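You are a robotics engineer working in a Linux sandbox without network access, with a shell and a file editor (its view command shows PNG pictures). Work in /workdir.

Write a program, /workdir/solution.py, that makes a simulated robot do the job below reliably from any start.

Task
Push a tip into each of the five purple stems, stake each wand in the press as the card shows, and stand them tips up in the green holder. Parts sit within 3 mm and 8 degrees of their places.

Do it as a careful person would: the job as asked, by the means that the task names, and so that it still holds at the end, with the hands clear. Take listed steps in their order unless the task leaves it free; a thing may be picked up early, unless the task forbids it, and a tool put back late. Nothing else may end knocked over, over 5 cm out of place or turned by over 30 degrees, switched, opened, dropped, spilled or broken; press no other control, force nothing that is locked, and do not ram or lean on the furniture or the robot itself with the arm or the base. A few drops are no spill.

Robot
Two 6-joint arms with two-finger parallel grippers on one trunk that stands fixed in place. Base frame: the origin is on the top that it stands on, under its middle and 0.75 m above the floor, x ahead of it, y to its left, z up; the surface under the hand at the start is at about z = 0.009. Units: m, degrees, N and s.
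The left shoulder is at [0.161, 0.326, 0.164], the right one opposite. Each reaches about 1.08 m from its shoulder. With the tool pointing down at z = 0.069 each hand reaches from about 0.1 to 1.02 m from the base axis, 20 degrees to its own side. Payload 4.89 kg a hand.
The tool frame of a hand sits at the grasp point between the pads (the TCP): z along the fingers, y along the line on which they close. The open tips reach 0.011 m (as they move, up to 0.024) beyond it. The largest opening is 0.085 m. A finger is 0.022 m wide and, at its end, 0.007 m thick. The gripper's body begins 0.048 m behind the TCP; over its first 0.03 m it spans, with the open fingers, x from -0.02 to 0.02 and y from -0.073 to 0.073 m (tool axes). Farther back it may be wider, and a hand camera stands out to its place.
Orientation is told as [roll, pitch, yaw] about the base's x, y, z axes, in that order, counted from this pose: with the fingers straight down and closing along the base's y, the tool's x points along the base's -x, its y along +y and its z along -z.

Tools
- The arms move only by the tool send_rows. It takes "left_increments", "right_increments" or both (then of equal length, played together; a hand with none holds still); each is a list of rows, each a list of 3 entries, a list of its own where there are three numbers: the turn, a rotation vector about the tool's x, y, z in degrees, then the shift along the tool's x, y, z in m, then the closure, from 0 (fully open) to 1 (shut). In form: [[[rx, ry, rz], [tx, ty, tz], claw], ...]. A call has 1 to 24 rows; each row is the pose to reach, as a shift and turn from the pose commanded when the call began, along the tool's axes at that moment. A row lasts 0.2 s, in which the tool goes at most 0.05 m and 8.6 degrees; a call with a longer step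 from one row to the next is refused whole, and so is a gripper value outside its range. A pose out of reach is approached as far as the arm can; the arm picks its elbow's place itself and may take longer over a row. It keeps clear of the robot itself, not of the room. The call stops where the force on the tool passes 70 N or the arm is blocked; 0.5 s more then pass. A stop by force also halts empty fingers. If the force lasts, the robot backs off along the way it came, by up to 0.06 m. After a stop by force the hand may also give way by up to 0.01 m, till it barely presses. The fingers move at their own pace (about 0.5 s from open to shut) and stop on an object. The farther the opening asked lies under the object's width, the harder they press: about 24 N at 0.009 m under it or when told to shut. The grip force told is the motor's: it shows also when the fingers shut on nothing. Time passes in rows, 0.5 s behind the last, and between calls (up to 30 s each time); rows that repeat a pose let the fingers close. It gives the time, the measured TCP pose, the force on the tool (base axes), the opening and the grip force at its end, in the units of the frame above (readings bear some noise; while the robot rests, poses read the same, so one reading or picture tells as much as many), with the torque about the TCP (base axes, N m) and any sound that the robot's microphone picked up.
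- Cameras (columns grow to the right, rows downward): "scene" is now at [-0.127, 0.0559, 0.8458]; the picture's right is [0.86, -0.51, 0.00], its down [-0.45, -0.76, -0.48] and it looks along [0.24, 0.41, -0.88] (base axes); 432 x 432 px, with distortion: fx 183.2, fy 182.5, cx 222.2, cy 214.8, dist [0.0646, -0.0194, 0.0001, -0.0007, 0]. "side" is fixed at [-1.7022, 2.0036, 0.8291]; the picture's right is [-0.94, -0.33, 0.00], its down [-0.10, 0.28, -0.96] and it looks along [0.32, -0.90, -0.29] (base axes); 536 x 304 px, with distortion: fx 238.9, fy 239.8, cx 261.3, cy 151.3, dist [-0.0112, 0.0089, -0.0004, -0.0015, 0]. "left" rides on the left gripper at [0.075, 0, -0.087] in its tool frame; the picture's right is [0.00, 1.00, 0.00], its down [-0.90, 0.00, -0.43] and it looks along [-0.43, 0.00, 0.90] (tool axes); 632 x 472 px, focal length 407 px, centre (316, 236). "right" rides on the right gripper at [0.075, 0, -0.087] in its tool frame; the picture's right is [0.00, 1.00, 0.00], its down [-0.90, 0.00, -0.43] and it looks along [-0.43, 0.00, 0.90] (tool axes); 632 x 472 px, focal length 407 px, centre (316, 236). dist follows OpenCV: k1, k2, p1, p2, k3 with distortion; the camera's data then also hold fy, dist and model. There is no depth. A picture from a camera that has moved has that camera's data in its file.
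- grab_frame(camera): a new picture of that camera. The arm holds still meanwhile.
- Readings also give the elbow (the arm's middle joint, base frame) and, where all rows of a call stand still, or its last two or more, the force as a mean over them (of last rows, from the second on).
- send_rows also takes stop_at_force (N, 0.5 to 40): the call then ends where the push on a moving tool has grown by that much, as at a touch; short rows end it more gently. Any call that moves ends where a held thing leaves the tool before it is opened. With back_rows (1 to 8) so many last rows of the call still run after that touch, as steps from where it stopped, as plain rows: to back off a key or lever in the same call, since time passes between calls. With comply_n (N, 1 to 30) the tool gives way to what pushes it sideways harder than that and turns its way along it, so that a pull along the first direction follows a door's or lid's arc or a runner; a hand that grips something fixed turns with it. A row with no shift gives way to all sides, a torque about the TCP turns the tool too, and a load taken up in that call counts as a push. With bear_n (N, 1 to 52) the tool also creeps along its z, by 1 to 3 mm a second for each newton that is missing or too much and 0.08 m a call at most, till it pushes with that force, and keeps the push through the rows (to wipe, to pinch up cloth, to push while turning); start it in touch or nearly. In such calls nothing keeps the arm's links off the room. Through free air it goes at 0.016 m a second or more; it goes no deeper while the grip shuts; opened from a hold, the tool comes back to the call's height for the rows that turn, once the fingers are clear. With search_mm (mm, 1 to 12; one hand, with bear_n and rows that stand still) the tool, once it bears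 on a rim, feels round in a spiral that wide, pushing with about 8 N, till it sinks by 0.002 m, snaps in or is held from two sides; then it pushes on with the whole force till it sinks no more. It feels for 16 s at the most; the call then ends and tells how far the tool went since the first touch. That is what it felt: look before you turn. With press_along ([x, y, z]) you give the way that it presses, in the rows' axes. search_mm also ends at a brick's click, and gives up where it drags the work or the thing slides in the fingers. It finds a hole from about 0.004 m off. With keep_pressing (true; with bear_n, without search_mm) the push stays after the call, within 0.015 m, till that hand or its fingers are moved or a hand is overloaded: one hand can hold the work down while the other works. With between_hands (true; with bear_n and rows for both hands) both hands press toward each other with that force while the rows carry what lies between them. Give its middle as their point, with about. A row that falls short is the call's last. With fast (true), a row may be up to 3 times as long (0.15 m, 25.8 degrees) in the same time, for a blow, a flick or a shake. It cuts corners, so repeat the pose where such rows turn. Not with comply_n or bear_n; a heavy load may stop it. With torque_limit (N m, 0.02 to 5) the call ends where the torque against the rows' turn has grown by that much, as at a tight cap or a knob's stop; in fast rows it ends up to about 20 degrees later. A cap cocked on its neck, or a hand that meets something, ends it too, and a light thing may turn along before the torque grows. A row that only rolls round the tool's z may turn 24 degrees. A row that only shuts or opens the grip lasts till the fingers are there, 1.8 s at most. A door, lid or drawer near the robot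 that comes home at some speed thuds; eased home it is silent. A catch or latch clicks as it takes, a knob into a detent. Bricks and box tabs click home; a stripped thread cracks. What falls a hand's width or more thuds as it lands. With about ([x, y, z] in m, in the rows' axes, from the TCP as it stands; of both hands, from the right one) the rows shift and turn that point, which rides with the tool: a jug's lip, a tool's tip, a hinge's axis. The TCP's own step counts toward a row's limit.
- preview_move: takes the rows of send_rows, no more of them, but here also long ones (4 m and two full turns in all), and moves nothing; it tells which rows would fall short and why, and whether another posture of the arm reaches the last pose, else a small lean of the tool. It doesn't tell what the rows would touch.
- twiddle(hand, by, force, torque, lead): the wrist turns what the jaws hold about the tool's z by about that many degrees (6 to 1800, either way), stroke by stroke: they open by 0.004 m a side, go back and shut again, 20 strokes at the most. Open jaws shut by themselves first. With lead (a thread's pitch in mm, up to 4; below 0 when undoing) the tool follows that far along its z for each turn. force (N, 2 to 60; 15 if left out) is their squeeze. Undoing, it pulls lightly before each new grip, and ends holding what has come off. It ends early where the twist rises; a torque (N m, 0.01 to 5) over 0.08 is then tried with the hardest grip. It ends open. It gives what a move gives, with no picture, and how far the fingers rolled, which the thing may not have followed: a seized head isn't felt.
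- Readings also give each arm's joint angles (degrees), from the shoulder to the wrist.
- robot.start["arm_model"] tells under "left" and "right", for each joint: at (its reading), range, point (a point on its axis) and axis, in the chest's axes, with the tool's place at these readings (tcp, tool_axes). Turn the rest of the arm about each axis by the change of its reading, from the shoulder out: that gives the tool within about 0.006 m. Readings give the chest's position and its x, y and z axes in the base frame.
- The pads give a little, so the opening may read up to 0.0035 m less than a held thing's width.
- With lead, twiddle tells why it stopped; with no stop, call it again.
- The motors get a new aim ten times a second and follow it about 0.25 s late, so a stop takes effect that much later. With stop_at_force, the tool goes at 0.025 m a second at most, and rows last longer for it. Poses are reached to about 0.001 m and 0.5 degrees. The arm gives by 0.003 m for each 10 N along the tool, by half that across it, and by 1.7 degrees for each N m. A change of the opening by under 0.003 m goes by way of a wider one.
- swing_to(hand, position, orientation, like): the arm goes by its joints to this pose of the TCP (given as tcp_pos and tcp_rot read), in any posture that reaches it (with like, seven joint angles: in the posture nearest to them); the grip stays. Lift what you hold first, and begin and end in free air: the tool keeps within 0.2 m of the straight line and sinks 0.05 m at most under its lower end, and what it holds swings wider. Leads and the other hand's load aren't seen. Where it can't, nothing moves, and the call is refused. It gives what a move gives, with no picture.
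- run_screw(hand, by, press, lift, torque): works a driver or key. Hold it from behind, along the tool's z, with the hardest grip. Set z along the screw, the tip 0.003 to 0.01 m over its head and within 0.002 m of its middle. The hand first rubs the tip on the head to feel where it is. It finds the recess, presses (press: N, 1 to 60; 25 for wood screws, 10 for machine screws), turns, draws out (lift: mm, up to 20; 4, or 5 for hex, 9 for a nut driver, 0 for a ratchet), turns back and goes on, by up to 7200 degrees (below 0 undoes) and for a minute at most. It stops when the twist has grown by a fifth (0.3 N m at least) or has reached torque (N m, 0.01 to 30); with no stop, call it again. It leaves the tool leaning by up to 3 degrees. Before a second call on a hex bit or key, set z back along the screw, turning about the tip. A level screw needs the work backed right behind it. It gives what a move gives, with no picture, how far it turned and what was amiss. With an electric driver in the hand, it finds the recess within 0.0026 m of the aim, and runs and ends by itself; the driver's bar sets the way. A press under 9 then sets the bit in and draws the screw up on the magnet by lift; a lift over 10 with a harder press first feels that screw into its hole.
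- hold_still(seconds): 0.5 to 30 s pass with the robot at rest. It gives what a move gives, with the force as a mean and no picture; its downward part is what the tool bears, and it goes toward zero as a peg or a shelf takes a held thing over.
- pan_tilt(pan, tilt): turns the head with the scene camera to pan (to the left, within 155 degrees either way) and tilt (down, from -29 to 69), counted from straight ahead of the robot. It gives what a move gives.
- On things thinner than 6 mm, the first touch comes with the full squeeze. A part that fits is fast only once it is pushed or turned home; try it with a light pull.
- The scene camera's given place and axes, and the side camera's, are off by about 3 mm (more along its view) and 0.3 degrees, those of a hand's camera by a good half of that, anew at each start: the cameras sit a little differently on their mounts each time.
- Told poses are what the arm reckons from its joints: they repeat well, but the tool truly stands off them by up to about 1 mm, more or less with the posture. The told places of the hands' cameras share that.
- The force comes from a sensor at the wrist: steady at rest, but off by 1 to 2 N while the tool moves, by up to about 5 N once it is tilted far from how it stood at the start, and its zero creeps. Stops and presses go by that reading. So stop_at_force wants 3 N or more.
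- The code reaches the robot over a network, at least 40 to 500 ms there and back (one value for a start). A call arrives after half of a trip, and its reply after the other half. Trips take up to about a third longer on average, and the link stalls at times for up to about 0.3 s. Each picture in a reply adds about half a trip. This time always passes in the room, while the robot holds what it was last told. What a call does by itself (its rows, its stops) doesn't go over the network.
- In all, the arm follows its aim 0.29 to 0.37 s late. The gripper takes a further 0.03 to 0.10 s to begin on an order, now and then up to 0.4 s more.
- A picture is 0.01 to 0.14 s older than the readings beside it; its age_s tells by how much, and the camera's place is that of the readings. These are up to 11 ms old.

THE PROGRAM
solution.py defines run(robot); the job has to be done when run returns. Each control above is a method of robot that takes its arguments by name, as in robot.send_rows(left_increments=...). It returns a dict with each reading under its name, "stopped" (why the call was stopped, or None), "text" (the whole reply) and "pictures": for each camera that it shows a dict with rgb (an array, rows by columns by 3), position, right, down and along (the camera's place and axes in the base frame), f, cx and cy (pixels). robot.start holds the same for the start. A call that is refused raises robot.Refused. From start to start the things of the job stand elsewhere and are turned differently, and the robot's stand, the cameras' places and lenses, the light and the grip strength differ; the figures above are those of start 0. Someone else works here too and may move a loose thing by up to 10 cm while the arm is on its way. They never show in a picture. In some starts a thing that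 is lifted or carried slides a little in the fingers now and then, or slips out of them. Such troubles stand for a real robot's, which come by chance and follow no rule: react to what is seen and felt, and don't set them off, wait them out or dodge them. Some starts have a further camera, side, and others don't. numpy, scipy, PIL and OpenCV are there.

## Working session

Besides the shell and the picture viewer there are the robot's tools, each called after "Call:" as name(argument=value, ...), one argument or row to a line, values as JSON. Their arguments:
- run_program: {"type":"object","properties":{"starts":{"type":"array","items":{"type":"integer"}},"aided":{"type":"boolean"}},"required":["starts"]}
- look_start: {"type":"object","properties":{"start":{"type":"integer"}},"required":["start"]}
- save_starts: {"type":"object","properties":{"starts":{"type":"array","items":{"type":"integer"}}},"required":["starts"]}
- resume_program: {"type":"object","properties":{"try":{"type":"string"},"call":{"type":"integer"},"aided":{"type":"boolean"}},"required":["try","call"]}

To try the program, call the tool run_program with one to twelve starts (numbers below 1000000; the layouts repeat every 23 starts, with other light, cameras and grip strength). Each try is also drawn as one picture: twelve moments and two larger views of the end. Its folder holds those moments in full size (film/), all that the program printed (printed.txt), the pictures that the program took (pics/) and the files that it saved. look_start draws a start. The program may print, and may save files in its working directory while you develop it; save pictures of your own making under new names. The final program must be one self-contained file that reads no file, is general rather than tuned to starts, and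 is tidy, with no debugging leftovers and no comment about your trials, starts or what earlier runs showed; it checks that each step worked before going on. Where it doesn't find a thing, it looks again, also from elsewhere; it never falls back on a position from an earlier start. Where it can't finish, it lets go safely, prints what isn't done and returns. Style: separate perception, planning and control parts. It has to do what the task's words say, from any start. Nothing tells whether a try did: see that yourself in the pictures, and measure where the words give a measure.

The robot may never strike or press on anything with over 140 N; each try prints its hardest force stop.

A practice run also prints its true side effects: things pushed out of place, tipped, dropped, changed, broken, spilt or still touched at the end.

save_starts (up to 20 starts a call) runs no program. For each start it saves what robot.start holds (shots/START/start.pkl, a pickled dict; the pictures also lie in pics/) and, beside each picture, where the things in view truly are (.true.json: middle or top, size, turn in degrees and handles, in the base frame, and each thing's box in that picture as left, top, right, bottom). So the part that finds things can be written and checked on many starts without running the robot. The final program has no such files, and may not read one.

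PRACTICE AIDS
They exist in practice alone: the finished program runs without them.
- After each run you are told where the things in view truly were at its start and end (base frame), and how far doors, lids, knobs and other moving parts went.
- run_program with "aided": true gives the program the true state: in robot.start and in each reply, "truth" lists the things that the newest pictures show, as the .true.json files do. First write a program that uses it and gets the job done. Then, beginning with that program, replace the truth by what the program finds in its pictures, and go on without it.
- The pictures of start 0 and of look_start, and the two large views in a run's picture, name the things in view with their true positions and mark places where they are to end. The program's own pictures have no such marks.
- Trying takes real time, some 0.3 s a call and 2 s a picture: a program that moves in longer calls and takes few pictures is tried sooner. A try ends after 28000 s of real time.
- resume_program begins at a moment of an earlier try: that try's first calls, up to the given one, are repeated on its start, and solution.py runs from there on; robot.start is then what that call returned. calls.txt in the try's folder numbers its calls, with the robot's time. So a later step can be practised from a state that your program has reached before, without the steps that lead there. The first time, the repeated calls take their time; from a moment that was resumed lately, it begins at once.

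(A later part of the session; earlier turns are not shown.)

Call:
run_program(
  starts=[46,47,48,49,50,51,53,56,57,58,60,62],
  aided=true,
)

```text
start 46: the program ran to its end; ended at 1624 s after 739 calls; force stops 0; side effects: none; picture: runs/050_start46/film.png
truly, at the start (base frame, m): purple stem middle [0.343, 0.783, 0.027], turned -85.0 degrees; doe foot tip middle [0.352, 0.825, 0.028], turned 90.0 degrees; doe foot tip middle [0.394, 0.825, 0.028], turned 90.0 degrees; batch press air lever middle [0.486, 0.27, 0.044], turned to 0.0 degrees (shut 90.0, open 0.0); staking card middle [0.591, 0.681, 0.12], turned -86.0 degrees; second light switch rocker middle [0.686, 0.736, 0.443], turned to 7.0 degrees (shut -7.0, open 7.0); light switch rocker middle [0.686, 0.764, 0.443], turned to 7.0 degrees (shut -7.0, open 7.0)
truly, at the end (base frame, m): purple stem middle [0.31, 0.185, 0.038], turned -3.0 degrees; purple stem middle [0.269, 0.185, 0.038], turned 144.0 degrees; purple stem middle [0.352, 0.184, 0.038], turned 0.0 degrees; purple stem middle [0.394, 0.185, 0.038], turned -175.0 degrees; purple stem middle [0.226, 0.185, 0.038], turned 111.0 degrees; doe foot tip middle [0.394, 0.185, 0.073], turned 18.0 degrees; doe foot tip middle [0.352, 0.184, 0.073], turned -29.0 degrees; doe foot tip middle [0.31, 0.185, 0.073], turned -121.0 degrees; doe foot tip middle [0.269, 0.185, 0.073], turned 17.0 degrees; doe foot tip middle [0.226, 0.185, 0.073], turned 10.0 degrees; batch press air lever middle [0.486, 0.27, 0.044], turned to 0.0 degrees (shut 90.0, open 0.0); batch press trigger middle [0.213, 0.473, 0.035], slid to -0.0 (shut 0.0, open 0.003)
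truly, parts that move: batch press air lever turns from 90 (shut) to 0 (open) degrees: 0 at the start, 0 to 0 on the way, 0 at the end; second light switch rocker turns from -7 (shut) to 7 (open) degrees: 7 at the start, 7 to 7 on the way, 7 at the end; light switch rocker turns from -7 (shut) to 7 (open) degrees: 7 at the start, 7 to 7 on the way, 7 at the end; batch press trigger slides from 0 (shut) to 3 (open) mm: -0 at the start, -0 to 2.5 on the way, -0 at the end; right staking pin slides from 0 (shut) to 6 (open) mm: -0 at the start, -0 to 5 on the way, -0 at the end; left staking pin slides from 0 (shut) to 6 (open) mm: -0 at the start, -0 to 4.9 on the way, -0 at the end
Setback: the part slipped out of the fingers.
Setback: the part slipped out of the fingers.
Setback: the part has slid in the fingers.
Setback: the part slipped out of the fingers.
Setback: the part slipped out of the fingers.
Setback: the part slipped out of the fingers.
Setback: the part slipped out of the fingers.
Setback: the part slipped out of the fingers.
Setback: the part slipped out of the fingers.
Setback: the part slipped out of the fingers.
Setback: the part slipped out of the fingers.
All five wands are staked and stand in the green holder.

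start 47: the program ran to its end; ended at 7031 s after 2261 calls; force stops 2, the hardest at 70 N; side effects: none; picture: runs/050_start47/film.png
truly, at the start (base frame, m): purple stem middle [0.292, 0.625, 0.027], turned -9.0 degrees; purple stem middle [0.162, 0.813, 0.027], turned 62.0 degrees; purple stem middle [0.263, 0.745, 0.027], turned 106.0 degrees; purple stem middle [0.416, 0.625, 0.027], turned 45.0 degrees; doe foot tip middle [0.226, 0.775, 0.028], turned 90.0 degrees; doe foot tip middle [0.268, 0.775, 0.028], turned 90.0 degrees; doe foot tip middle [0.31, 0.775, 0.028], turned 90.0 degrees; doe foot tip middle [0.352, 0.775, 0.028], turned 90.0 degrees; doe foot tip middle [0.394, 0.775, 0.028], turned 90.0 degrees; batch press air lever middle [0.486, 0.22, 0.044], turned to 0.0 degrees (shut 90.0, open 0.0)
truly, at the end (base frame, m): purple stem middle [0.268, 0.136, 0.038], turned 122.0 degrees; purple stem middle [0.309, 0.134, 0.038], turned -111.0 degrees; purple stem middle [0.226, 0.135, 0.038], turned -64.0 degrees; doe foot tip middle [0.309, 0.134, 0.073], turned -9.0 degrees; doe foot tip middle [0.268, 0.136, 0.073], turned 38.0 degrees; doe foot tip middle [0.226, 0.135, 0.073], turned -27.0 degrees; batch press air lever middle [0.486, 0.22, 0.044], turned to 0.0 degrees (shut 90.0, open 0.0); batch press trigger middle [0.213, 0.423, 0.035], slid to -0.0 (shut 0.0, open 0.003)
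truly, parts that move: batch press air lever turns from 90 (shut) to 0 (open) degrees: 0 at the start, 0 to 0 on the way, 0 at the end; light switch rocker turns from -7 (shut) to 7 (open) degrees: 7 at the start, 7 to 7 on the way, 7 at the end; second light switch rocker turns from -7 (shut) to 7 (open) degrees: 7 at the start, 7 to 7 on the way, 7 at the end; batch press trigger slides from 0 (shut) to 3 (open) mm: -0 at the start, -0 to 2.2 on the way, -0 at the end; left staking pin slides from 0 (shut) to 6 (open) mm: -0 at the start, -0 to 5.2 on the way, -0 at the end; right staking pin slides from 0 (shut) to 6 (open) mm: -0 at the start, -0 to 4.9 on the way, -0 at the end
Setback: the part slipped out of the fingers.
Setback: the part slipped out of the fingers.
Setback: the part slipped out of the fingers.
Setback: the part slipped out of the fingers.
Setback: no grip reaches a part.
Setback: the part slipped out of the fingers.
Setback: no grip reaches a part.
Setback: no grip reaches a part.
Setback: the fingers didn't get the part.
Setback: the fingers didn't get the part.
Setback: the part slipped out of the fingers.
Setback: the part slipped out of the fingers.
Setback: the arm was blocked.
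Setback: the arm was blocked.
Setback: the part slipped out of the fingers.
Setback: the part slipped out of the fingers.
Setback: the part slipped out of the fingers.
Setback: the part slipped out of the fingers.
Setback: the part slipped out of the fingers.
Setback: the part slipped out of the fingers.
Setback: the part slipped out of the fingers.
Setback: the part slipped out of the fingers.
Setback: the part slipped out of the fingers.
Setback: the part slipped out of the fingers.
Setback: the part slipped out of the fingers.
Setback: the part slipped out of the fingers.
Setback: the part slipped out of the fingers.
Setback: the part slipped out of the fingers.
Setback: the part slipped out of the fingers.
Setback: the part slipped out of the fingers.
Setback: the part slipped out of the fingers.
Setback: no grip reaches a part.
Setback: the arm was blocked.
Setback: the arm was blocked.
Setback: the arm was blocked.
Setback: the arm was blocked.
Setback: the arm was blocked.
Setback: a stem isn't where it should be.
Setback: the arm was blocked.
Setback: the arm was blocked.
Setback: the part slipped out of the fingers.
Setback: the part slipped out of the fingers.
Setback: the part slipped out of the fingers.
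Setback: the part slipped out of the fingers.
Setback: no grip reaches a part.
Setback: the fingers didn't get the part.
Setback: no grip reaches a part.
Setback: no grip reaches a part.
Not done: of five stems, 2 lack a tip, 2 aren't staked and 2 don't stand in the green holder.

start 48: the program ran to its end; ended at 3603 s after 1284 calls; force stops 0; side effects: batch wand on the floor; picture: runs/050_start48/film.png
truly, at the start (base frame, m): purple stem middle [0.33, 0.285, 0.027], turned -170.0 degrees; purple stem middle [0.314, 0.306, 0.009], turned -72.0 degrees; purple stem middle [0.154, 0.337, 0.009], turned 107.0 degrees; batch press air lever middle [0.486, -0.13, 0.044], turned to 0.0 degrees (shut 90.0, open 0.0); staking card middle [0.575, 0.294, 0.12], turned -90.0 degrees; batch press trigger middle [0.213, 0.073, 0.035], slid to -0.0 (shut 0.0, open 0.003); second light switch rocker middle [0.686, 0.337, 0.443], turned to 7.0 degrees (shut -7.0, open 7.0); light switch rocker middle [0.686, 0.364, 0.443], turned to 7.0 degrees (shut -7.0, open 7.0)
truly, at the end (base frame, m): purple stem middle [0.31, -0.215, 0.038], turned -141.0 degrees; purple stem middle [0.268, -0.216, 0.038], turned -160.0 degrees; purple stem middle [0.227, -0.215, 0.038], turned -91.0 degrees; purple stem middle [0.136, 0.389, 0.009], turned 103.0 degrees; doe foot tip middle [0.31, -0.215, 0.073], turned 118.0 degrees; doe foot tip middle [0.268, -0.216, 0.073], turned 39.0 degrees; doe foot tip middle [0.227, -0.215, 0.073], turned -5.0 degrees; batch press air lever middle [0.486, -0.13, 0.044], turned to 0.0 degrees (shut 90.0, open 0.0); batch press trigger middle [0.213, 0.073, 0.035], slid to -0.0 (shut 0.0, open 0.003)
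truly, parts that move: batch press air lever turns from 90 (shut) to 0 (open) degrees: 0 at the start, 0 to 0 on the way, 0 at the end; batch press trigger slides from 0 (shut) to 3 (open) mm: -0 at the start, -0 to 2.4 on the way, -0 at the end; second light switch rocker turns from -7 (shut) to 7 (open) degrees: 7 at the start, 7 to 7 on the way, 7 at the end; light switch rocker turns from -7 (shut) to 7 (open) degrees: 7 at the start, 7 to 7 on the way, 7 at the end; left staking pin slides from 0 (shut) to 6 (open) mm: -0 at the start, -0 to 5.1 on the way, -0 at the end; right staking pin slides from 0 (shut) to 6 (open) mm: -0 at the start, -0 to 4.8 on the way, -0 at the end
Setback: a stem isn't where it should be.
Setback: the part slipped out of the fingers.
Setback: the part slipped out of the fingers.
Setback: the part slipped out of the fingers.
Setback: no grip reaches a part.
Setback: no grip reaches a part.
Setback: the part slipped out of the fingers.
Setback: the part slipped out of the fingers.
Setback: the part slipped out of the fingers.
Setback: the part slipped out of the fingers.
Setback: no grip reaches a part.
Setback: no grip reaches a part.
Setback: no grip reaches a part.
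Not done: of five stems, 2 lack a tip, 2 aren't staked and 2 don't stand in the green holder.

start 49: the program ran to its end; ended at 5204 s after 1674 calls; force stops 1, the hardest at 70 N; side effects: none; picture: runs/050_start49/film.png
truly, at the start (base frame, m): purple stem middle [0.442, 0.735, 0.027], turned 20.0 degrees; purple stem middle [0.152, 0.78, 0.027], turned -61.0 degrees; purple stem middle [0.369, 0.833, 0.027], turned -158.0 degrees; purple stem middle [0.202, 0.738, 0.027], turned -96.0 degrees; staking card middle [0.579, 0.635, 0.12], turned -93.0 degrees; batch press air lever middle [0.486, 0.22, 0.044], turned to 0.0 degrees (shut 90.0, open 0.0); second light switch rocker middle [0.686, 0.687, 0.443], turned to 7.0 degrees (shut -7.0, open 7.0); light switch rocker middle [0.686, 0.714, 0.443], turned to 7.0 degrees (shut -7.0, open 7.0)
truly, at the end (base frame, m): purple stem middle [0.226, 0.136, 0.038], turned -34.0 degrees; purple stem middle [0.352, 0.705, 0.038], turned -93.0 degrees; purple stem middle [0.268, 0.135, 0.038], turned 147.0 degrees; purple stem middle [0.394, 0.705, 0.038], turned -130.0 degrees; doe foot tip middle [0.268, 0.135, 0.073], turned 5.0 degrees; doe foot tip middle [0.226, 0.136, 0.073], turned 38.0 degrees; batch press air lever middle [0.486, 0.22, 0.044], turned to 0.0 degrees (shut 90.0, open 0.0); batch press trigger middle [0.213, 0.423, 0.035], slid to -0.0 (shut 0.0, open 0.003)
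truly, parts that move: batch press air lever turns from 90 (shut) to 0 (open) degrees: 0 at the start, 0 to 0 on the way, 0 at the end; second light switch rocker turns from -7 (shut) to 7 (open) degrees: 7 at the start, 7 to 7 on the way, 7 at the end; light switch rocker turns from -7 (shut) to 7 (open) degrees: 7 at the start, 7 to 7 on the way, 7 at the end; left staking pin slides from 0 (shut) to 6 (open) mm: -0 at the start, -0 to 4.8 on the way, -0 at the end; batch press trigger slides from 0 (shut) to 3 (open) mm: -0 at the start, -0 to 1.9 on the way, -0 at the end; right staking pin slides from 0 (shut) to 6 (open) mm: -0 at the start, -0 to 5.1 on the way, -0 at the end
Setback: the part slipped out of the fingers.
Setback: the part slipped out of the fingers.
Setback: the part slipped out of the fingers.
Setback: the part slipped out of the fingers.
Setback: no grip reaches a part.
Setback: no grip reaches a part.
Setback: the part slipped out of the fingers.
Setback: no grip reaches a part.
Setback: no grip reaches a part.
Setback: no grip reaches a part.
Setback: the fingers didn't get the part.
Setback: no grip reaches a part.
Setback: no grip reaches a part.
Setback: the fingers didn't get the part.
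Setback: no grip reaches a part.
Setback: the part slipped out of the fingers.
Setback: no grip reaches a part.
Setback: no grip reaches a part.
Setback: no grip reaches a part.
Setback: the part slipped out of the fingers.
Setback: the part slipped out of the fingers.
Setback: the part slipped out of the fingers.
Setback: no grip reaches a part.
Setback: no grip reaches a part.
Setback: no grip reaches a part.
Setback: no grip reaches a part.
Setback: no grip reaches a part.
Setback: the part slipped out of the fingers.
Setback: no grip reaches a part.
Setback: no grip reaches a part.
Setback: no grip reaches a part.
Setback: no grip reaches a part.
Setback: the part has slid in the fingers.
Setback: the arm was blocked.
Setback: the part slipped out of the fingers.
Setback: the part slipped out of the fingers.
Not done: of five stems, 3 lack a tip, 3 aren't staked and 3 don't stand in the green holder.

start 50: the program ran to its end; ended at 3664 s after 1162 calls; force stops 0; side effects: none; picture: runs/050_start50/film.png
truly, at the start (base frame, m): purple stem middle [0.215, 0.757, 0.027], turned -95.0 degrees; purple stem middle [0.249, 0.696, 0.027], turned 39.0 degrees; purple stem middle [0.252, 0.784, 0.027], turned -128.0 degrees; purple stem middle [0.377, 0.752, 0.027], turned -10.0 degrees; doe foot tip middle [0.226, 0.725, 0.028], turned 90.0 degrees; doe foot tip middle [0.268, 0.725, 0.028], turned 90.0 degrees; doe foot tip middle [0.31, 0.725, 0.028], turned 90.0 degrees; doe foot tip middle [0.352, 0.725, 0.028], turned 90.0 degrees; doe foot tip middle [0.394, 0.725, 0.028], turned 90.0 degrees; batch press air lever middle [0.486, 0.17, 0.044], turned to 0.0 degrees (shut 90.0, open 0.0)
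truly, at the end (base frame, m): purple stem middle [0.352, 0.085, 0.038], turned 71.0 degrees; purple stem middle [0.226, 0.085, 0.038], turned -51.0 degrees; purple stem middle [0.268, 0.085, 0.038], turned 139.0 degrees; purple stem middle [0.31, 0.085, 0.038], turned -74.0 degrees; doe foot tip middle [0.352, 0.085, 0.073], turned 9.0 degrees; doe foot tip middle [0.226, 0.085, 0.073], turned -64.0 degrees; doe foot tip middle [0.31, 0.085, 0.073], turned 28.0 degrees; doe foot tip middle [0.268, 0.085, 0.073], turned 16.0 degrees; batch press air lever middle [0.486, 0.17, 0.044], turned to 0.0 degrees (shut 90.0, open 0.0); batch press trigger middle [0.213, 0.373, 0.035], slid to -0.0 (shut 0.0, open 0.003)
truly, parts that move: batch press air lever turns from 90 (shut) to 0 (open) degrees: 0 at the start, 0 to 0 on the way, 0 at the end; second light switch rocker turns from -7 (shut) to 7 (open) degrees: 7 at the start, 7 to 7 on the way, 7 at the end; batch press trigger slides from 0 (shut) to 3 (open) mm: -0 at the start, -0 to 2.3 on the way, -0 at the end; light switch rocker turns from -7 (shut) to 7 (open) degrees: 7 at the start, 7 to 7 on the way, 7 at the end; right staking pin slides from 0 (shut) to 6 (open) mm: -0 at the start, -0 to 5.1 on the way, -0 at the end; left staking pin slides from 0 (shut) to 6 (open) mm: -0 at the start, -0 to 5.2 on the way, -0 at the end
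Setback: the part slipped out of the fingers.
Setback: the part slipped out of the fingers.
Setback: the part slipped out of the fingers.
Setback: the part slipped out of the fingers.
Setback: the fingers didn't get the part.
Setback: the fingers didn't get the part.
Setback: the fingers didn't get the part.
Setback: the fingers didn't get the part.
Setback: no grip reaches a part.
Setback: the fingers didn't get the part.
Setback: the part slipped out of the fingers.
Setback: the part slipped out of the fingers.
Setback: no grip reaches a part.
Setback: the part slipped out of the fingers.
Not done: of five stems, 1 lack a tip, 1 aren't staked and 1 don't stand in the green holder.

start 51: the program ran to its end; ended at 1569 s after 537 calls; force stops 0; side effects: none; picture: runs/050_start51/film.png
truly, at the start (base frame, m): purple stem middle [0.443, 0.454, 0.027], turned 11.0 degrees; purple stem middle [0.225, 0.316, 0.027], turned 94.0 degrees; purple stem middle [0.484, 0.321, 0.027], turned -90.0 degrees; purple stem middle [0.331, 0.258, 0.027], turned -59.0 degrees; purple stem middle [0.444, 0.32, 0.027], turned 72.0 degrees; batch press air lever middle [0.486, -0.13, 0.044], turned to 0.0 degrees (shut 90.0, open 0.0); batch press trigger middle [0.213, 0.073, 0.035], slid to -0.0 (shut 0.0, open 0.003); staking card middle [0.594, 0.295, 0.12], turned -90.0 degrees; second light switch rocker middle [0.686, 0.337, 0.443], turned to 7.0 degrees (shut -7.0, open 7.0)
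truly, at the end (base frame, m): purple stem middle [0.31, -0.215, 0.038], turned -36.0 degrees; purple stem middle [0.267, -0.215, 0.038], turned 40.0 degrees; purple stem middle [0.352, 0.355, 0.038], turned -75.0 degrees; purple stem middle [0.226, -0.215, 0.038], turned -158.0 degrees; purple stem middle [0.394, 0.354, 0.038], turned 71.0 degrees; doe foot tip middle [0.31, -0.215, 0.073], turned 39.0 degrees; doe foot tip middle [0.226, -0.215, 0.073], turned 8.0 degrees; doe foot tip middle [0.267, -0.215, 0.073], turned 11.0 degrees; batch press air lever middle [0.486, -0.13, 0.044], turned to 0.0 degrees (shut 90.0, open 0.0); batch press trigger middle [0.213, 0.073, 0.035], slid to -0.0 (shut 0.0, open 0.003)
truly, parts that move: batch press air lever turns from 90 (shut) to 0 (open) degrees: 0 at the start, 0 to 0 on the way, 0 at the end; batch press trigger slides from 0 (shut) to 3 (open) mm: -0 at the start, -0 to 2 on the way, -0 at the end; second light switch rocker turns from -7 (shut) to 7 (open) degrees: 7 at the start, 7 to 7 on the way, 7 at the end; light switch rocker turns from -7 (shut) to 7 (open) degrees: 7 at the start, 7 to 7 on the way, 7 at the end; right staking pin slides from 0 (shut) to 6 (open) mm: -0 at the start, -0 to 5 on the way, -0 at the end; left staking pin slides from 0 (shut) to 6 (open) mm: -0 at the start, -0 to 4.9 on the way, -0 at the end
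Setback: the part slipped out of the fingers.
Setback: no grip reaches a part.
Setback: the part slipped out of the fingers.
Setback: the part slipped out of the fingers.
Setback: the part slipped out of the fingers.
Setback: no grip reaches a part.
Setback: no grip reaches a part.
Setback: no grip reaches a part.
Setback: no grip reaches a part.
Setback: the part slipped out of the fingers.
Setback: no grip reaches a part.
Setback: no grip reaches a part.
Setback: no grip reaches a part.
Setback: no grip reaches a part.
Setback: no grip reaches a part.
Setback: no grip reaches a part.
Not done: of five stems, 2 lack a tip, 2 aren't staked and 2 don't stand in the green holder.

start 53: the program ran to its end; ended at 2847 s after 1156 calls; force stops 0; side effects: batch wand/cap on the floor; picture: runs/050_start53/film.png
truly, at the start (base frame, m): purple stem middle [0.341, 0.767, 0.027], turned 75.0 degrees; purple stem middle [0.447, 0.626, 0.027], turned 137.0 degrees; doe foot tip middle [0.226, 0.725, 0.028], turned 90.0 degrees; doe foot tip middle [0.268, 0.725, 0.028], turned 90.0 degrees; doe foot tip middle [0.31, 0.725, 0.028], turned 90.0 degrees; doe foot tip middle [0.352, 0.725, 0.028], turned 90.0 degrees; batch press air lever middle [0.486, 0.17, 0.044], turned to 0.0 degrees (shut 90.0, open 0.0)
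truly, at the end (base frame, m): purple stem middle [0.31, 0.085, 0.038], turned 104.0 degrees; purple stem middle [0.226, 0.085, 0.038], turned -164.0 degrees; purple stem middle [0.269, 0.085, 0.038], turned -43.0 degrees; purple stem middle [0.352, 0.085, 0.038], turned 58.0 degrees; doe foot tip middle [0.352, 0.085, 0.073], turned -17.0 degrees; doe foot tip middle [0.31, 0.085, 0.073], turned 112.0 degrees; doe foot tip middle [0.269, 0.085, 0.073], turned -88.0 degrees; doe foot tip middle [0.226, 0.085, 0.073], turned -10.0 degrees; batch press air lever middle [0.486, 0.17, 0.044], turned to 0.0 degrees (shut 90.0, open 0.0); batch press trigger middle [0.213, 0.373, 0.035], slid to -0.0 (shut 0.0, open 0.003)
truly, parts that move: batch press air lever turns from 90 (shut) to 0 (open) degrees: 0 at the start, 0 to 0 on the way, 0 at the end; batch press trigger slides from 0 (shut) to 3 (open) mm: -0 at the start, -0 to 2.6 on the way, -0 at the end; second light switch rocker turns from -7 (shut) to 7 (open) degrees: 7 at the start, 7 to 7 on the way, 7 at the end; light switch rocker turns from -7 (shut) to 7 (open) degrees: 7 at the start, 7 to 7 on the way, 7 at the end; right staking pin slides from 0 (shut) to 6 (open) mm: -0 at the start, -0 to 5 on the way, -0 at the end; left staking pin slides from 0 (shut) to 6 (open) mm: -0 at the start, -0 to 5 on the way, -0 at the end
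Setback: the part slipped out of the fingers.
Setback: the part slipped out of the fingers.
Setback: the part slipped out of the fingers.
Setback: the part slipped out of the fingers.
Setback: the fingers didn't get the part.
Setback: the fingers didn't get the part.
Setback: the fingers didn't get the part.
Setback: the part slipped out of the fingers.
Setback: the part has slid in the fingers.
Setback: no grip reaches a part.
Setback: the part slipped out of the fingers.
Setback: the part slipped out of the fingers.
Setback: the part has slid in the fingers.
Setback: the cap doesn't go into the hole.
Setback: the part slipped out of the fingers.
Setback: the part has slid in the fingers.
Setback: the part has slid in the fingers.
Not done: of five stems, 1 lack a tip, 1 aren't staked and 1 don't stand in the green holder.

start 56: the program ran to its end; ended at 2963 s after 986 calls; force stops 0; side effects: none; picture: runs/050_start56/film.png
truly, at the start (base frame, m): purple stem middle [0.433, 0.762, 0.009], turned 2.0 degrees; batch press air lever middle [0.486, 0.32, 0.044], turned to 0.0 degrees (shut 90.0, open 0.0); staking card middle [0.578, 0.734, 0.12], turned -92.0 degrees; second light switch rocker middle [0.686, 0.787, 0.443], turned to 7.0 degrees (shut -7.0, open 7.0); light switch rocker middle [0.686, 0.814, 0.443], turned to 7.0 degrees (shut -7.0, open 7.0)
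truly, at the end (base frame, m): purple stem middle [0.31, 0.235, 0.038], turned -6.0 degrees; purple stem middle [0.226, 0.234, 0.038], turned 50.0 degrees; purple stem middle [0.352, 0.235, 0.038], turned -141.0 degrees; purple stem middle [0.268, 0.235, 0.038], turned 36.0 degrees; doe foot tip middle [0.352, 0.235, 0.073], turned -37.0 degrees; doe foot tip middle [0.31, 0.235, 0.073], turned 22.0 degrees; doe foot tip middle [0.268, 0.235, 0.073], turned -118.0 degrees; doe foot tip middle [0.226, 0.234, 0.073], turned 16.0 degrees; batch press air lever middle [0.486, 0.32, 0.044], turned to 0.0 degrees (shut 90.0, open 0.0); batch press trigger middle [0.213, 0.523, 0.035], slid to -0.0 (shut 0.0, open 0.003)
truly, parts that move: batch press air lever turns from 90 (shut) to 0 (open) degrees: 0 at the start, 0 to 0 on the way, 0 at the end; second light switch rocker turns from -7 (shut) to 7 (open) degrees: 7 at the start, 7 to 7 on the way, 7 at the end; light switch rocker turns from -7 (shut) to 7 (open) degrees: 7 at the start, 7 to 7 on the way, 7 at the end; batch press trigger slides from 0 (shut) to 3 (open) mm: -0 at the start, -0 to 2.4 on the way, -0 at the end; left staking pin slides from 0 (shut) to 6 (open) mm: -0 at the start, -0 to 5.4 on the way, -0 at the end; right staking pin slides from 0 (shut) to 6 (open) mm: -0 at the start, -0 to 4.9 on the way, -0 at the end
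Setback: the part slipped out of the fingers.
Setback: the part slipped out of the fingers.
Setback: a stem isn't where it should be.
Setback: the part slipped out of the fingers.
Setback: no grip reaches a part.
Setback: no grip reaches a part.
Setback: no grip reaches a part.
Setback: no grip reaches a part.
Setback: no grip reaches a part.
Setback: no grip reaches a part.
Setback: the fingers didn't get the part.
Setback: no grip reaches a part.
Setback: no grip reaches a part.
Setback: no grip reaches a part.
Setback: no grip reaches a part.
Setback: no grip reaches a part.
Setback: the fingers didn't get the part.
Setback: the part slipped out of the fingers.
Setback: the part slipped out of the fingers.
Setback: the fingers didn't get the part.
Setback: the part slipped out of the fingers.
Not done: of five stems, 1 lack a tip, 1 aren't staked and 1 don't stand in the green holder.

start 57: the program ran to its end; ended at 4334 s after 1364 calls; force stops 10, the hardest at 70 N; side effects: none; picture: runs/050_start57/film.png
truly, at the start (base frame, m): purple stem middle [0.195, 0.374, 0.009], turned -8.0 degrees; purple stem middle [0.445, 0.275, 0.027], turned -45.0 degrees; purple stem middle [0.355, 0.453, 0.027], turned 1.0 degrees; purple stem middle [0.337, 0.272, 0.027], turned -115.0 degrees; purple stem middle [0.464, 0.465, 0.027], turned 68.0 degrees; batch press trigger middle [0.213, 0.073, 0.035], slid to -0.0 (shut 0.0, open 0.003); batch press air lever middle [0.486, -0.13, 0.044], turned to 0.0 degrees (shut 90.0, open 0.0); staking card middle [0.594, 0.295, 0.12], turned -90.0 degrees; second light switch rocker middle [0.686, 0.337, 0.443], turned to 7.0 degrees (shut -7.0, open 7.0)
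truly, at the end (base frame, m): purple stem middle [0.268, 0.355, 0.038], turned -155.0 degrees; purple stem middle [0.268, -0.216, 0.038], turned 85.0 degrees; purple stem middle [0.226, -0.216, 0.038], turned 19.0 degrees; purple stem middle [0.31, -0.215, 0.038], turned 147.0 degrees; purple stem middle [0.226, 0.355, 0.038], turned 134.0 degrees; doe foot tip middle [0.226, -0.216, 0.073], turned 82.0 degrees; doe foot tip middle [0.31, -0.215, 0.073], turned 3.0 degrees; doe foot tip middle [0.268, -0.216, 0.073], turned 176.0 degrees; batch press air lever middle [0.486, -0.13, 0.044], turned to 0.0 degrees (shut 90.0, open 0.0); batch press trigger middle [0.213, 0.073, 0.035], slid to -0.0 (shut 0.0, open 0.003)
truly, parts that move: batch press trigger slides from 0 (shut) to 3 (open) mm: -0 at the start, -0 to 2.2 on the way, -0 at the end; batch press air lever turns from 90 (shut) to 0 (open) degrees: 0 at the start, 0 to 0 on the way, 0 at the end; second light switch rocker turns from -7 (shut) to 7 (open) degrees: 7 at the start, 7 to 7 on the way, 7 at the end; light switch rocker turns from -7 (shut) to 7 (open) degrees: 7 at the start, 7 to 7 on the way, 7 at the end; left staking pin slides from 0 (shut) to 6 (open) mm: -0 at the start, -0 to 4.7 on the way, -0 at the end; right staking pin slides from 0 (shut) to 6 (open) mm: -0 at the start, -0 to 5.2 on the way, -0 at the end
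Setback: the part slipped out of the fingers.
Setback: the part slipped out of the fingers.
Setback: the part slipped out of the fingers.
Setback: no grip reaches a part.
Setback: a stem isn't where it should be.
Setback: a stem isn't where it should be.
Setback: no grip reaches a part.
Setback: the part slipped out of the fingers.
Setback: the part slipped out of the fingers.
Setback: no grip reaches a part.
Setback: no grip reaches a part.
Setback: no grip reaches a part.
Setback: no grip reaches a part.
Setback: the fingers didn't get the part.
Setback: the fingers didn't get the part.
Setback: the fingers didn't get the part.
Setback: no grip reaches a part.
Setback: no grip reaches a part.
Setback: no grip reaches a part.
Setback: no grip reaches a part.
Setback: the part slipped out of the fingers.
Setback: the part slipped out of the fingers.
Setback: the part slipped out of the fingers.
Setback: the part slipped out of the fingers.
Setback: no grip reaches a part.
Setback: no grip reaches a part.
Setback: the part slipped out of the fingers.
Setback: no grip reaches a part.
Setback: no grip reaches a part.
Setback: the fingers didn't get the part.
Setback: the fingers met something on their way.
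Setback: no grip reaches a part.
Setback: no grip reaches a part.
Setback: no grip reaches a part.
Setback: no grip reaches a part.
Setback: the part slipped out of the fingers.
Not done: of five stems, 2 lack a tip, 2 aren't staked and 2 don't stand in the green holder.

start 58: the program ran to its end; ended at 2334 s after 1028 calls; force stops 1, the hardest at 70 N; side effects: none; picture: runs/050_start58/film.png
truly, at the start (base frame, m): purple stem middle [0.41, 0.863, 0.027], turned 94.0 degrees; purple stem middle [0.466, 0.855, 0.009], turned 127.0 degrees; purple stem middle [0.406, 0.682, 0.027], turned -141.0 degrees; purple stem middle [0.139, 0.793, 0.027], turned -15.0 degrees; doe foot tip middle [0.226, 0.825, 0.028], turned 90.0 degrees; doe foot tip middle [0.268, 0.825, 0.028], turned 90.0 degrees; doe foot tip middle [0.31, 0.825, 0.028], turned 90.0 degrees; doe foot tip middle [0.352, 0.825, 0.028], turned 90.0 degrees; doe foot tip middle [0.394, 0.825, 0.028], turned 90.0 degrees; batch press air lever middle [0.486, 0.27, 0.044], turned to 0.0 degrees (shut 90.0, open 0.0)
truly, at the end (base frame, m): purple stem middle [0.353, 0.185, 0.038], turned -65.0 degrees; purple stem middle [0.394, 0.755, 0.038], turned 30.0 degrees; purple stem middle [0.31, 0.186, 0.038], turned 71.0 degrees; purple stem middle [0.268, 0.185, 0.038], turned 139.0 degrees; purple stem middle [0.226, 0.185, 0.038], turned -165.0 degrees; doe foot tip middle [0.226, 0.185, 0.073], turned 72.0 degrees; doe foot tip middle [0.352, 0.185, 0.073], turned -82.0 degrees; doe foot tip middle [0.31, 0.186, 0.073], turned 138.0 degrees; doe foot tip middle [0.268, 0.185, 0.073], turned -3.0 degrees; batch press air lever middle [0.486, 0.27, 0.044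], turned to 0.0 degrees (shut 90.0, open 0.0); batch press trigger middle [0.213, 0.473, 0.035], slid to -0.0 (shut 0.0, open 0.003)
truly, parts that move: batch press air lever turns from 90 (shut) to 0 (open) degrees: 0 at the start, 0 to 0 on the way, 0 at the end; light switch rocker turns from -7 (shut) to 7 (open) degrees: 7 at the start, 7 to 7 on the way, 7 at the end; second light switch rocker turns from -7 (shut) to 7 (open) degrees: 7 at the start, 7 to 7 on the way, 7 at the end; left staking pin slides from 0 (shut) to 6 (open) mm: -0 at the start, -0 to 4.8 on the way, -0 at the end; batch press trigger slides from 0 (shut) to 3 (open) mm: -0 at the start, -0 to 2.2 on the way, -0 at the end; right staking pin slides from 0 (shut) to 6 (open) mm: -0 at the start, -0 to 5.4 on the way, -0 at the end
Setback: the part slipped out of the fingers.
Setback: the part slipped out of the fingers.
Setback: the part slipped out of the fingers.
Setback: the part slipped out of the fingers.
Setback: the fingers didn't get the part.
Setback: the fingers didn't get the part.
Setback: the fingers didn't get the part.
Setback: the fingers didn't get the part.
Setback: the fingers didn't get the part.
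Setback: the fingers didn't get the part.
Setback: the part slipped out of the fingers.
Setback: the fingers didn't get the part.
Setback: the fingers didn't get the part.
Setback: the fingers didn't get the part.
Setback: the fingers didn't get the part.
Setback: the fingers didn't get the part.
Setback: the fingers didn't get the part.
Setback: the fingers didn't get the part.
Setback: the part slipped out of the fingers.
Setback: no grip reaches a part.
Setback: the part slipped out of the fingers.
Setback: the part slipped out of the fingers.
Setback: the part slipped out of the fingers.
Setback: the part slipped out of the fingers.
Setback: the part slipped out of the fingers.
Setback: no grip reaches a part.
Not done: of five stems, 0 lack a tip, 1 aren't staked and 1 don't stand in the green holder.

start 60: the program ran to its end; ended at 2773 s after 894 calls; force stops 0; side effects: none; picture: runs/050_start60/film.png
truly, at the start (base frame, m): purple stem middle [0.273, 0.859, 0.027], turned -163.0 degrees; purple stem middle [0.468, 0.864, 0.027], turned -140.0 degrees; purple stem middle [0.43, 0.85, 0.027], turned 38.0 degrees; purple stem middle [0.367, 0.716, 0.027], turned -15.0 degrees; purple stem middle [0.288, 0.704, 0.027], turned -35.0 degrees; doe foot tip middle [0.226, 0.825, 0.028], turned 90.0 degrees; doe foot tip middle [0.268, 0.825, 0.028], turned 90.0 degrees; doe foot tip middle [0.31, 0.825, 0.028], turned 90.0 degrees; doe foot tip middle [0.352, 0.825, 0.028], turned 90.0 degrees; doe foot tip middle [0.394, 0.825, 0.028], turned 90.0 degrees; batch press air lever middle [0.486, 0.27, 0.044], turned to 0.0 degrees (shut 90.0, open 0.0)
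truly, at the end (base frame, m): purple stem middle [0.352, 0.755, 0.038], turned 178.0 degrees; purple stem middle [0.226, 0.185, 0.038], turned -16.0 degrees; purple stem middle [0.31, 0.185, 0.038], turned -2.0 degrees; purple stem middle [0.394, 0.755, 0.038], turned -13.0 degrees; purple stem middle [0.268, 0.185, 0.038], turned -146.0 degrees; doe foot tip middle [0.268, 0.185, 0.073], turned -22.0 degrees; doe foot tip middle [0.226, 0.185, 0.073], turned -144.0 degrees; doe foot tip middle [0.31, 0.185, 0.073], turned 38.0 degrees; batch press air lever middle [0.486, 0.27, 0.044], turned to 0.0 degrees (shut 90.0, open 0.0); batch press trigger middle [0.213, 0.473, 0.035], slid to -0.0 (shut 0.0, open 0.003)
truly, parts that move: batch press air lever turns from 90 (shut) to 0 (open) degrees: 0 at the start, 0 to 0 on the way, 0 at the end; light switch rocker turns from -7 (shut) to 7 (open) degrees: 7 at the start, 7 to 7 on the way, 7 at the end; second light switch rocker turns from -7 (shut) to 7 (open) degrees: 7 at the start, 7 to 7 on the way, 7 at the end; left staking pin slides from 0 (shut) to 6 (open) mm: -0 at the start, -0 to 5.3 on the way, -0 at the end; batch press trigger slides from 0 (shut) to 3 (open) mm: -0 at the start, -0 to 2 on the way, -0 at the end; right staking pin slides from 0 (shut) to 6 (open) mm: -0 at the start, -0 to 4.6 on the way, -0 at the end
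Setback: the part slipped out of the fingers.
Setback: the part slipped out of the fingers.
Setback: no grip reaches a part.
Setback: no grip reaches a part.
Setback: no grip reaches a part.
Setback: no grip reaches a part.
Setback: the part slipped out of the fingers.
Setback: the part slipped out of the fingers.
Setback: no grip reaches a part.
Setback: the fingers didn't get the part.
Setback: the fingers didn't get the part.
Setback: the fingers didn't get the part.
Setback: the fingers didn't get the part.
Setback: no grip reaches a part.
Setback: the part slipped out of the fingers.
Setback: no grip reaches a part.
Setback: no grip reaches a part.
Setback: no grip reaches a part.
Setback: no grip reaches a part.
Setback: no grip reaches a part.
Setback: no grip reaches a part.
Setback: the fingers didn't get the part.
Not done: of five stems, 2 lack a tip, 2 aren't staked and 2 don't stand in the green holder.

start 62: the program ran to its end; ended at 5694 s after 2081 calls; force stops 3, the hardest at 70 N; side effects: none; picture: runs/050_start62/film.png
truly, at the start (base frame, m): purple stem middle [0.477, 0.767, 0.009], turned 91.0 degrees; purple stem middle [0.29, 0.668, 0.027], turned 117.0 degrees; purple stem middle [0.358, 0.68, 0.027], turned -166.0 degrees; purple stem middle [0.468, 0.847, 0.027], turned 30.0 degrees; batch press air lever middle [0.486, 0.27, 0.044], turned to 0.0 degrees (shut 90.0, open 0.0); staking card middle [0.597, 0.7, 0.12], turned -90.0 degrees; second light switch rocker middle [0.686, 0.736, 0.443], turned to 7.0 degrees (shut -7.0, open 7.0); light switch rocker middle [0.686, 0.764, 0.443], turned to 7.0 degrees (shut -7.0, open 7.0)
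truly, at the end (base frame, m): purple stem middle [0.352, 0.185, 0.038], turned -84.0 degrees; purple stem middle [0.269, 0.185, 0.038], turned 36.0 degrees; purple stem middle [0.226, 0.185, 0.038], turned 144.0 degrees; purple stem middle [0.309, 0.185, 0.038], turned 72.0 degrees; purple stem middle [0.352, 0.755, 0.038], turned 28.0 degrees; doe foot tip middle [0.352, 0.185, 0.073], turned -49.0 degrees; doe foot tip middle [0.309, 0.185, 0.073], turned 165.0 degrees; doe foot tip middle [0.196, 0.157, 0.003], turned -76.0 degrees; doe foot tip middle [0.268, 0.185, 0.073], turned 8.0 degrees; batch press air lever middle [0.486, 0.27, 0.044], turned to 0.0 degrees (shut 90.0, open 0.0); batch press trigger middle [0.213, 0.473, 0.035], slid to -0.0 (shut 0.0, open 0.003)
truly, parts that move: batch press air lever turns from 90 (shut) to 0 (open) degrees: 0 at the start, 0 to 0 on the way, 0 at the end; second light switch rocker turns from -7 (shut) to 7 (open) degrees: 7 at the start, 7 to 7 on the way, 7 at the end; light switch rocker turns from -7 (shut) to 7 (open) degrees: 7 at the start, 7 to 7 on the way, 7 at the end; left staking pin slides from 0 (shut) to 6 (open) mm: -0 at the start, -0 to 4.8 on the way, -0 at the end; batch press trigger slides from 0 (shut) to 3 (open) mm: -0 at the start, -0 to 2 on the way, -0 at the end; right staking pin slides from 0 (shut) to 6 (open) mm: -0 at the start, -0 to 5.7 on the way, -0 at the end
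Setback: the part slipped out of the fingers.
Setback: the part slipped out of the fingers.
Setback: the part slipped out of the fingers.
Setback: the fingers didn't get the part.
Setback: the part slipped out of the fingers.
Setback: the fingers didn't get the part.
Setback: the fingers didn't get the part.
Setback: the fingers didn't get the part.
Setback: the fingers didn't get the part.
Setback: the fingers didn't get the part.
Setback: the fingers didn't get the part.
Setback: the fingers didn't get the part.
Setback: no grip reaches a part.
Setback: the fingers didn't get the part.
Setback: the fingers didn't get the part.
Setback: the fingers didn't get the part.
Setback: the fingers didn't get the part.
Setback: the fingers didn't get the part.
Setback: the fingers didn't get the part.
Setback: the fingers didn't get the part.
Setback: the fingers didn't get the part.
Setback: the part slipped out of the fingers.
Setback: the fingers didn't get the part.
Setback: the fingers didn't get the part.
Setback: the fingers didn't get the part.
Setback: the fingers didn't get the part.
Setback: the fingers didn't get the part.
Setback: the part slipped out of the fingers.
Setback: the fingers didn't get the part.
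Setback: the fingers didn't get the part.
Setback: the fingers didn't get the part.
Setback: the fingers didn't get the part.
Setback: the fingers didn't get the part.
Setback: the fingers didn't get the part.
Setback: the part slipped out of the fingers.
Setback: the part slipped out of the fingers.
Setback: the part slipped out of the fingers.
Setback: a stem isn't where it should be.
Not done: of five stems, 1 lack a tip, 1 aren't staked and 1 don't stand in the green holder.
```

```bash
cd /workdir; ls; wc -l src/*; cat build.py; cat lg.sh
```

```text
__pycache__
a.py
build.py
dev.py
drop.py
e1.py
e2.py
ed.py
exp_ctl.py
gd.py
geo.py
lg.sh
lib.py
lib0.py
mkres.py
modes.txt
mont.py
ov.py
p1.txt
p2.txt
pics
resume.py
runs
selfhits.pkl
shots
slips.py
solution.py
src
st.py
start0
sv.py
t_drop.py
t_find.py
t_plan.py
t_self.py
t_self2.py
v
views.pkl
w2.pkl
x.py
x2.py
x_survey.py
   229 src/10_head.py
   118 src/20_view.py
   182 src/21_outline.py
   309 src/22_parts.py
   327 src/30_kin.py
   207 src/31_grips.py
   176 src/32_world.py
   119 src/40_hand.py
   188 src/41_mover.py
   229 src/42_skills.py
   168 src/50_job.py
  2252 total
import sys,glob
src=''.join(open(f).read() for f in sorted(glob.glob('/workdir/src/*.py')))
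if len(sys.argv)>1:
    src+=''.join('\n'+open(f).read() for f in sys.argv[1:])
else:
    src=''.join(l for l in src.splitlines(True) if not l.rstrip().endswith('# dev'))
    src=src.rstrip()+'\n'
open('/workdir/solution.py','w').write(src);compile(src,'solution.py','exec');print(src.count('\n'),'lines')
sed -e 's/np.float64//g' -e 's/Grip(slant=\([-0-9]*\).*rolls=([^)]*))/s\1/' -e 's/  */ /g' $1/log.txt | grep -v 'view [0-9]* $' | cut -c1-130
```

```bash
cd /workdir; cat src/50_job.py
```

```text
# ======================================================================
# The job
# ======================================================================

class Job:
    PATIENCE = 24  # attempts for each stem; four will do where nothing goes wrong

    def __init__(self, robot):
        self.robot = robot
        self.hand, self.spare = Hand(robot, "left"), Hand(robot, "right")
        self.world = self.mover = self.surveyor = self.handler = None

    def park_spare_hand(self):
        """Takes the right hand out of the way. Gives capsules round that arm and the trunk."""
        start, spare = self.robot.start, self.spare
        base = np.array(start["arm_model"]["right"]["point"][0]) + start["chest position"]
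        up = Pose(np.r_[spare.aim.p[:2], 0.40], spare.aim.R)
        spare.follow([[spare.aim, up], [up, Pose(np.r_[base[:2] + (0.32, -0.10), 0.40], up.R)]])
        head, tcp = np.array(start["pictures"]["scene"]["position"]), spare.pose.p
        return [(np.zeros(3), 0.2 * Z, 0.06), (-0.06 * X, head * (1, 0, 1), 0.07), (base * (1, 1, 0), base, 0.07),
                (base, base + 0.16 * unit(np.cross(Z, tcp - base)), 0.09), (tcp, tcp + 0.25 * Z, 0.1),
                (spare.reading("elbow"), tcp + 0.25 * Z, 0.1)]

    def sightings(self):
        """Rough poses of the station: from where the head looks now, and then with the head turned."""
        for pan in (None, 45, 0, 80, -40):
            if pan is not None:
                self.robot.pan_tilt(pan=pan, tilt=58)
            station = sight_station([View(self.robot.grab_frame(camera=name)["pictures"][name])
                                     for name in (("scene",) if pan is None else ("scene", "left"))])
            if station:
                yield station

    def prepare(self):
        start = self.robot.start
        arm, body = ArmModel(start["arm_model"]["left"], np.array(start["chest position"])), self.park_spare_hand()
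        for station in self.sightings():
            self.world = World(arm, station, body)
            self.mover = Mover(self.hand, self.world)
            self.surveyor, self.handler = Surveyor(self.mover), Handler(self.mover)
            with contextlib.suppress(Setback):
                return self.surveyor.survey()
        raise Setback("the press and its racks aren't to be seen")

    def attempt(self, part, step, *details):
        """Does one step for the part. Then, also after a setback, the hand is empty and all parts are looked for."""
        part.attempts += 1
        try:
            step(part, *details)
            part.dead_ends = 0
        except (Setback, self.robot.Refused) as setback:
            print(f"Setback: {setback}.")
            part.dead_ends += isinstance(setback, DeadEnd)
        self.let_go()
        self.find_parts()

    def let_go(self):
        with contextlib.suppress(Setback):
            if self.mover and self.mover.part:
                self.handler.put_down()

    def find_parts(self):
        """Searches, twice if need be, for the parts whose places aren't known; then goes on without them."""
        for _ in range(2):
            with contextlib.suppress(Setback):
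                self.surveyor.search()
        self.world.give_up_lost()

    def waiting(self):
        """The stems and wands to work on. Those that can't be reached wait till the others are out of the way."""
        world = self.world
        parts = [part for part in world.stems if part.attempts < self.PATIENCE and part.dead_ends < 5
                 and not world.finished(part) and (world.tips or part.length == WAND_LEN)]
        return [part for part in parts if part.dead_ends < 2] or parts

    def carry_out(self, part, transfer, colour):
        if transfer is None:
            self.fish(part, part.dead_ends > 0)
        elif transfer.grip.frees:
            self.handler.lay_aside(part, transfer)
        else:
            self.handler.stand(part, transfer, colour)

    def fish(self, part, seen_anew):
        """A part that no usual grip reaches is first looked at anew, and then fished out."""
        transfer = seen_anew and self.world.plan_fishing(part)
        if not transfer:
            part.lost = True
            raise DeadEnd("no grip reaches a part")
        self.handler.fish(part, transfer)

    def stand(self, part, colour, holes):
        world, start, goal = self.world, self.hand.aim, self.world.standing(holes)
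        self.carry_out(part, world.plan(start, part, goal) or world.plan_freeing(start, part, goal), colour)

    def fit_tip(self, stem):
        world, goal = self.world, self.world.tipping(stem)
        tips = sorted(world.tips, key=lambda tip: (len(tip.failed_grips), world.stands_in(tip, "black"),
                                                   norm(tip.rod.foot - stem.rod.foot)))
        for plan, tip in itertools.product((world.plan, world.plan_freeing), tips):
            transfer = plan(self.hand.aim, tip, goal)
            if transfer:
                return self.handler.lay_aside(tip, transfer) if transfer.grip.frees else self.handler.push_tip(tip, stem, transfer)
        far = [hole for hole in world.free_holes("yellow") if norm(hole.foot - tips[0].rod.foot) > 0.08]
        if far and norm(stem.rod.foot - tips[0].rod.foot) < 0.07:
            return self.stand(stem, "yellow", far)
        return self.fish(tips[0], stem.dead_ends > 0)

    def advance_wand(self, wand):
        """Takes a wand one step on: into the press and through its stroke, or into the green holder."""
        world, start = self.world, self.hand.aim
        if wand.staked:
            return self.stand(wand, "green", world.free_holes("green", wand))
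        if any(world.in_press(part.rod) for part in world.stems if part is not wand):
            raise DeadEnd("another wand lies in the press")
        transfer = world.plan(start, wand, world.laying())
        if transfer:
            return self.handler.stake(wand, transfer)
        holes = world.free_holes("yellow")[::-1]
        if world.stands_in(wand, "yellow"):
            holes = [hole for hole in holes if plan_transfer(world.arm, world.obstacles(wand), start, hole, world.laying())]
        if not holes:
            raise DeadEnd("the press can't be reached")
        return self.stand(wand, "yellow", holes)

    def step(self):
        """Does the next step of the job: all stems into the yellow rack, then all tips, then one wand after another."""
        world, parts = self.world, self.waiting()
        bare = [part for part in parts if part.length == STEM_LEN]
        loose = [part for part in bare if not world.stands_in(part, "yellow")]
        if loose:
            part, transfer = world.plan_racking(self.hand.aim, loose)
            self.attempt(part, self.carry_out, transfer, "yellow")
        elif bare:
            self.attempt(min(bare, key=lambda part: norm(part.rod.foot - world.arm.base)), self.fit_tip)
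        else:
            self.attempt(max(parts, key=lambda part: (world.in_press(part.rod), not world.stands_in(part, "yellow"),
                                                      norm(part.rod.foot - world.arm.base))), self.advance_wand)

    def work(self):
        for _ in range(4):
            self.find_parts()
            while self.waiting():
                self.step()
            self.surveyor.inspect()
            if self.world.all_known():
                break

    def report(self):
        stems = self.world.stems if self.world else []
        done = sum(self.world.finished(part) for part in stems)
        if done == WANDS:
            print("All five wands are staked and stand in the green holder.")
        else:
            tipped, staked = sum(part.length == WAND_LEN for part in stems), sum(part.staked for part in stems)
            print(f"Not done: of five stems, {WANDS - tipped} lack a tip, {WANDS - staked} aren't staked "
                  f"and {WANDS - done} don't stand in the green holder.")


def run(robot):
    job = Job(robot)
    try:
        job.prepare()
        job.work()
    except (Setback, robot.Refused) as trouble:
        print(f"Stopping: {trouble}.")
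        job.let_go()
    job.report()
```

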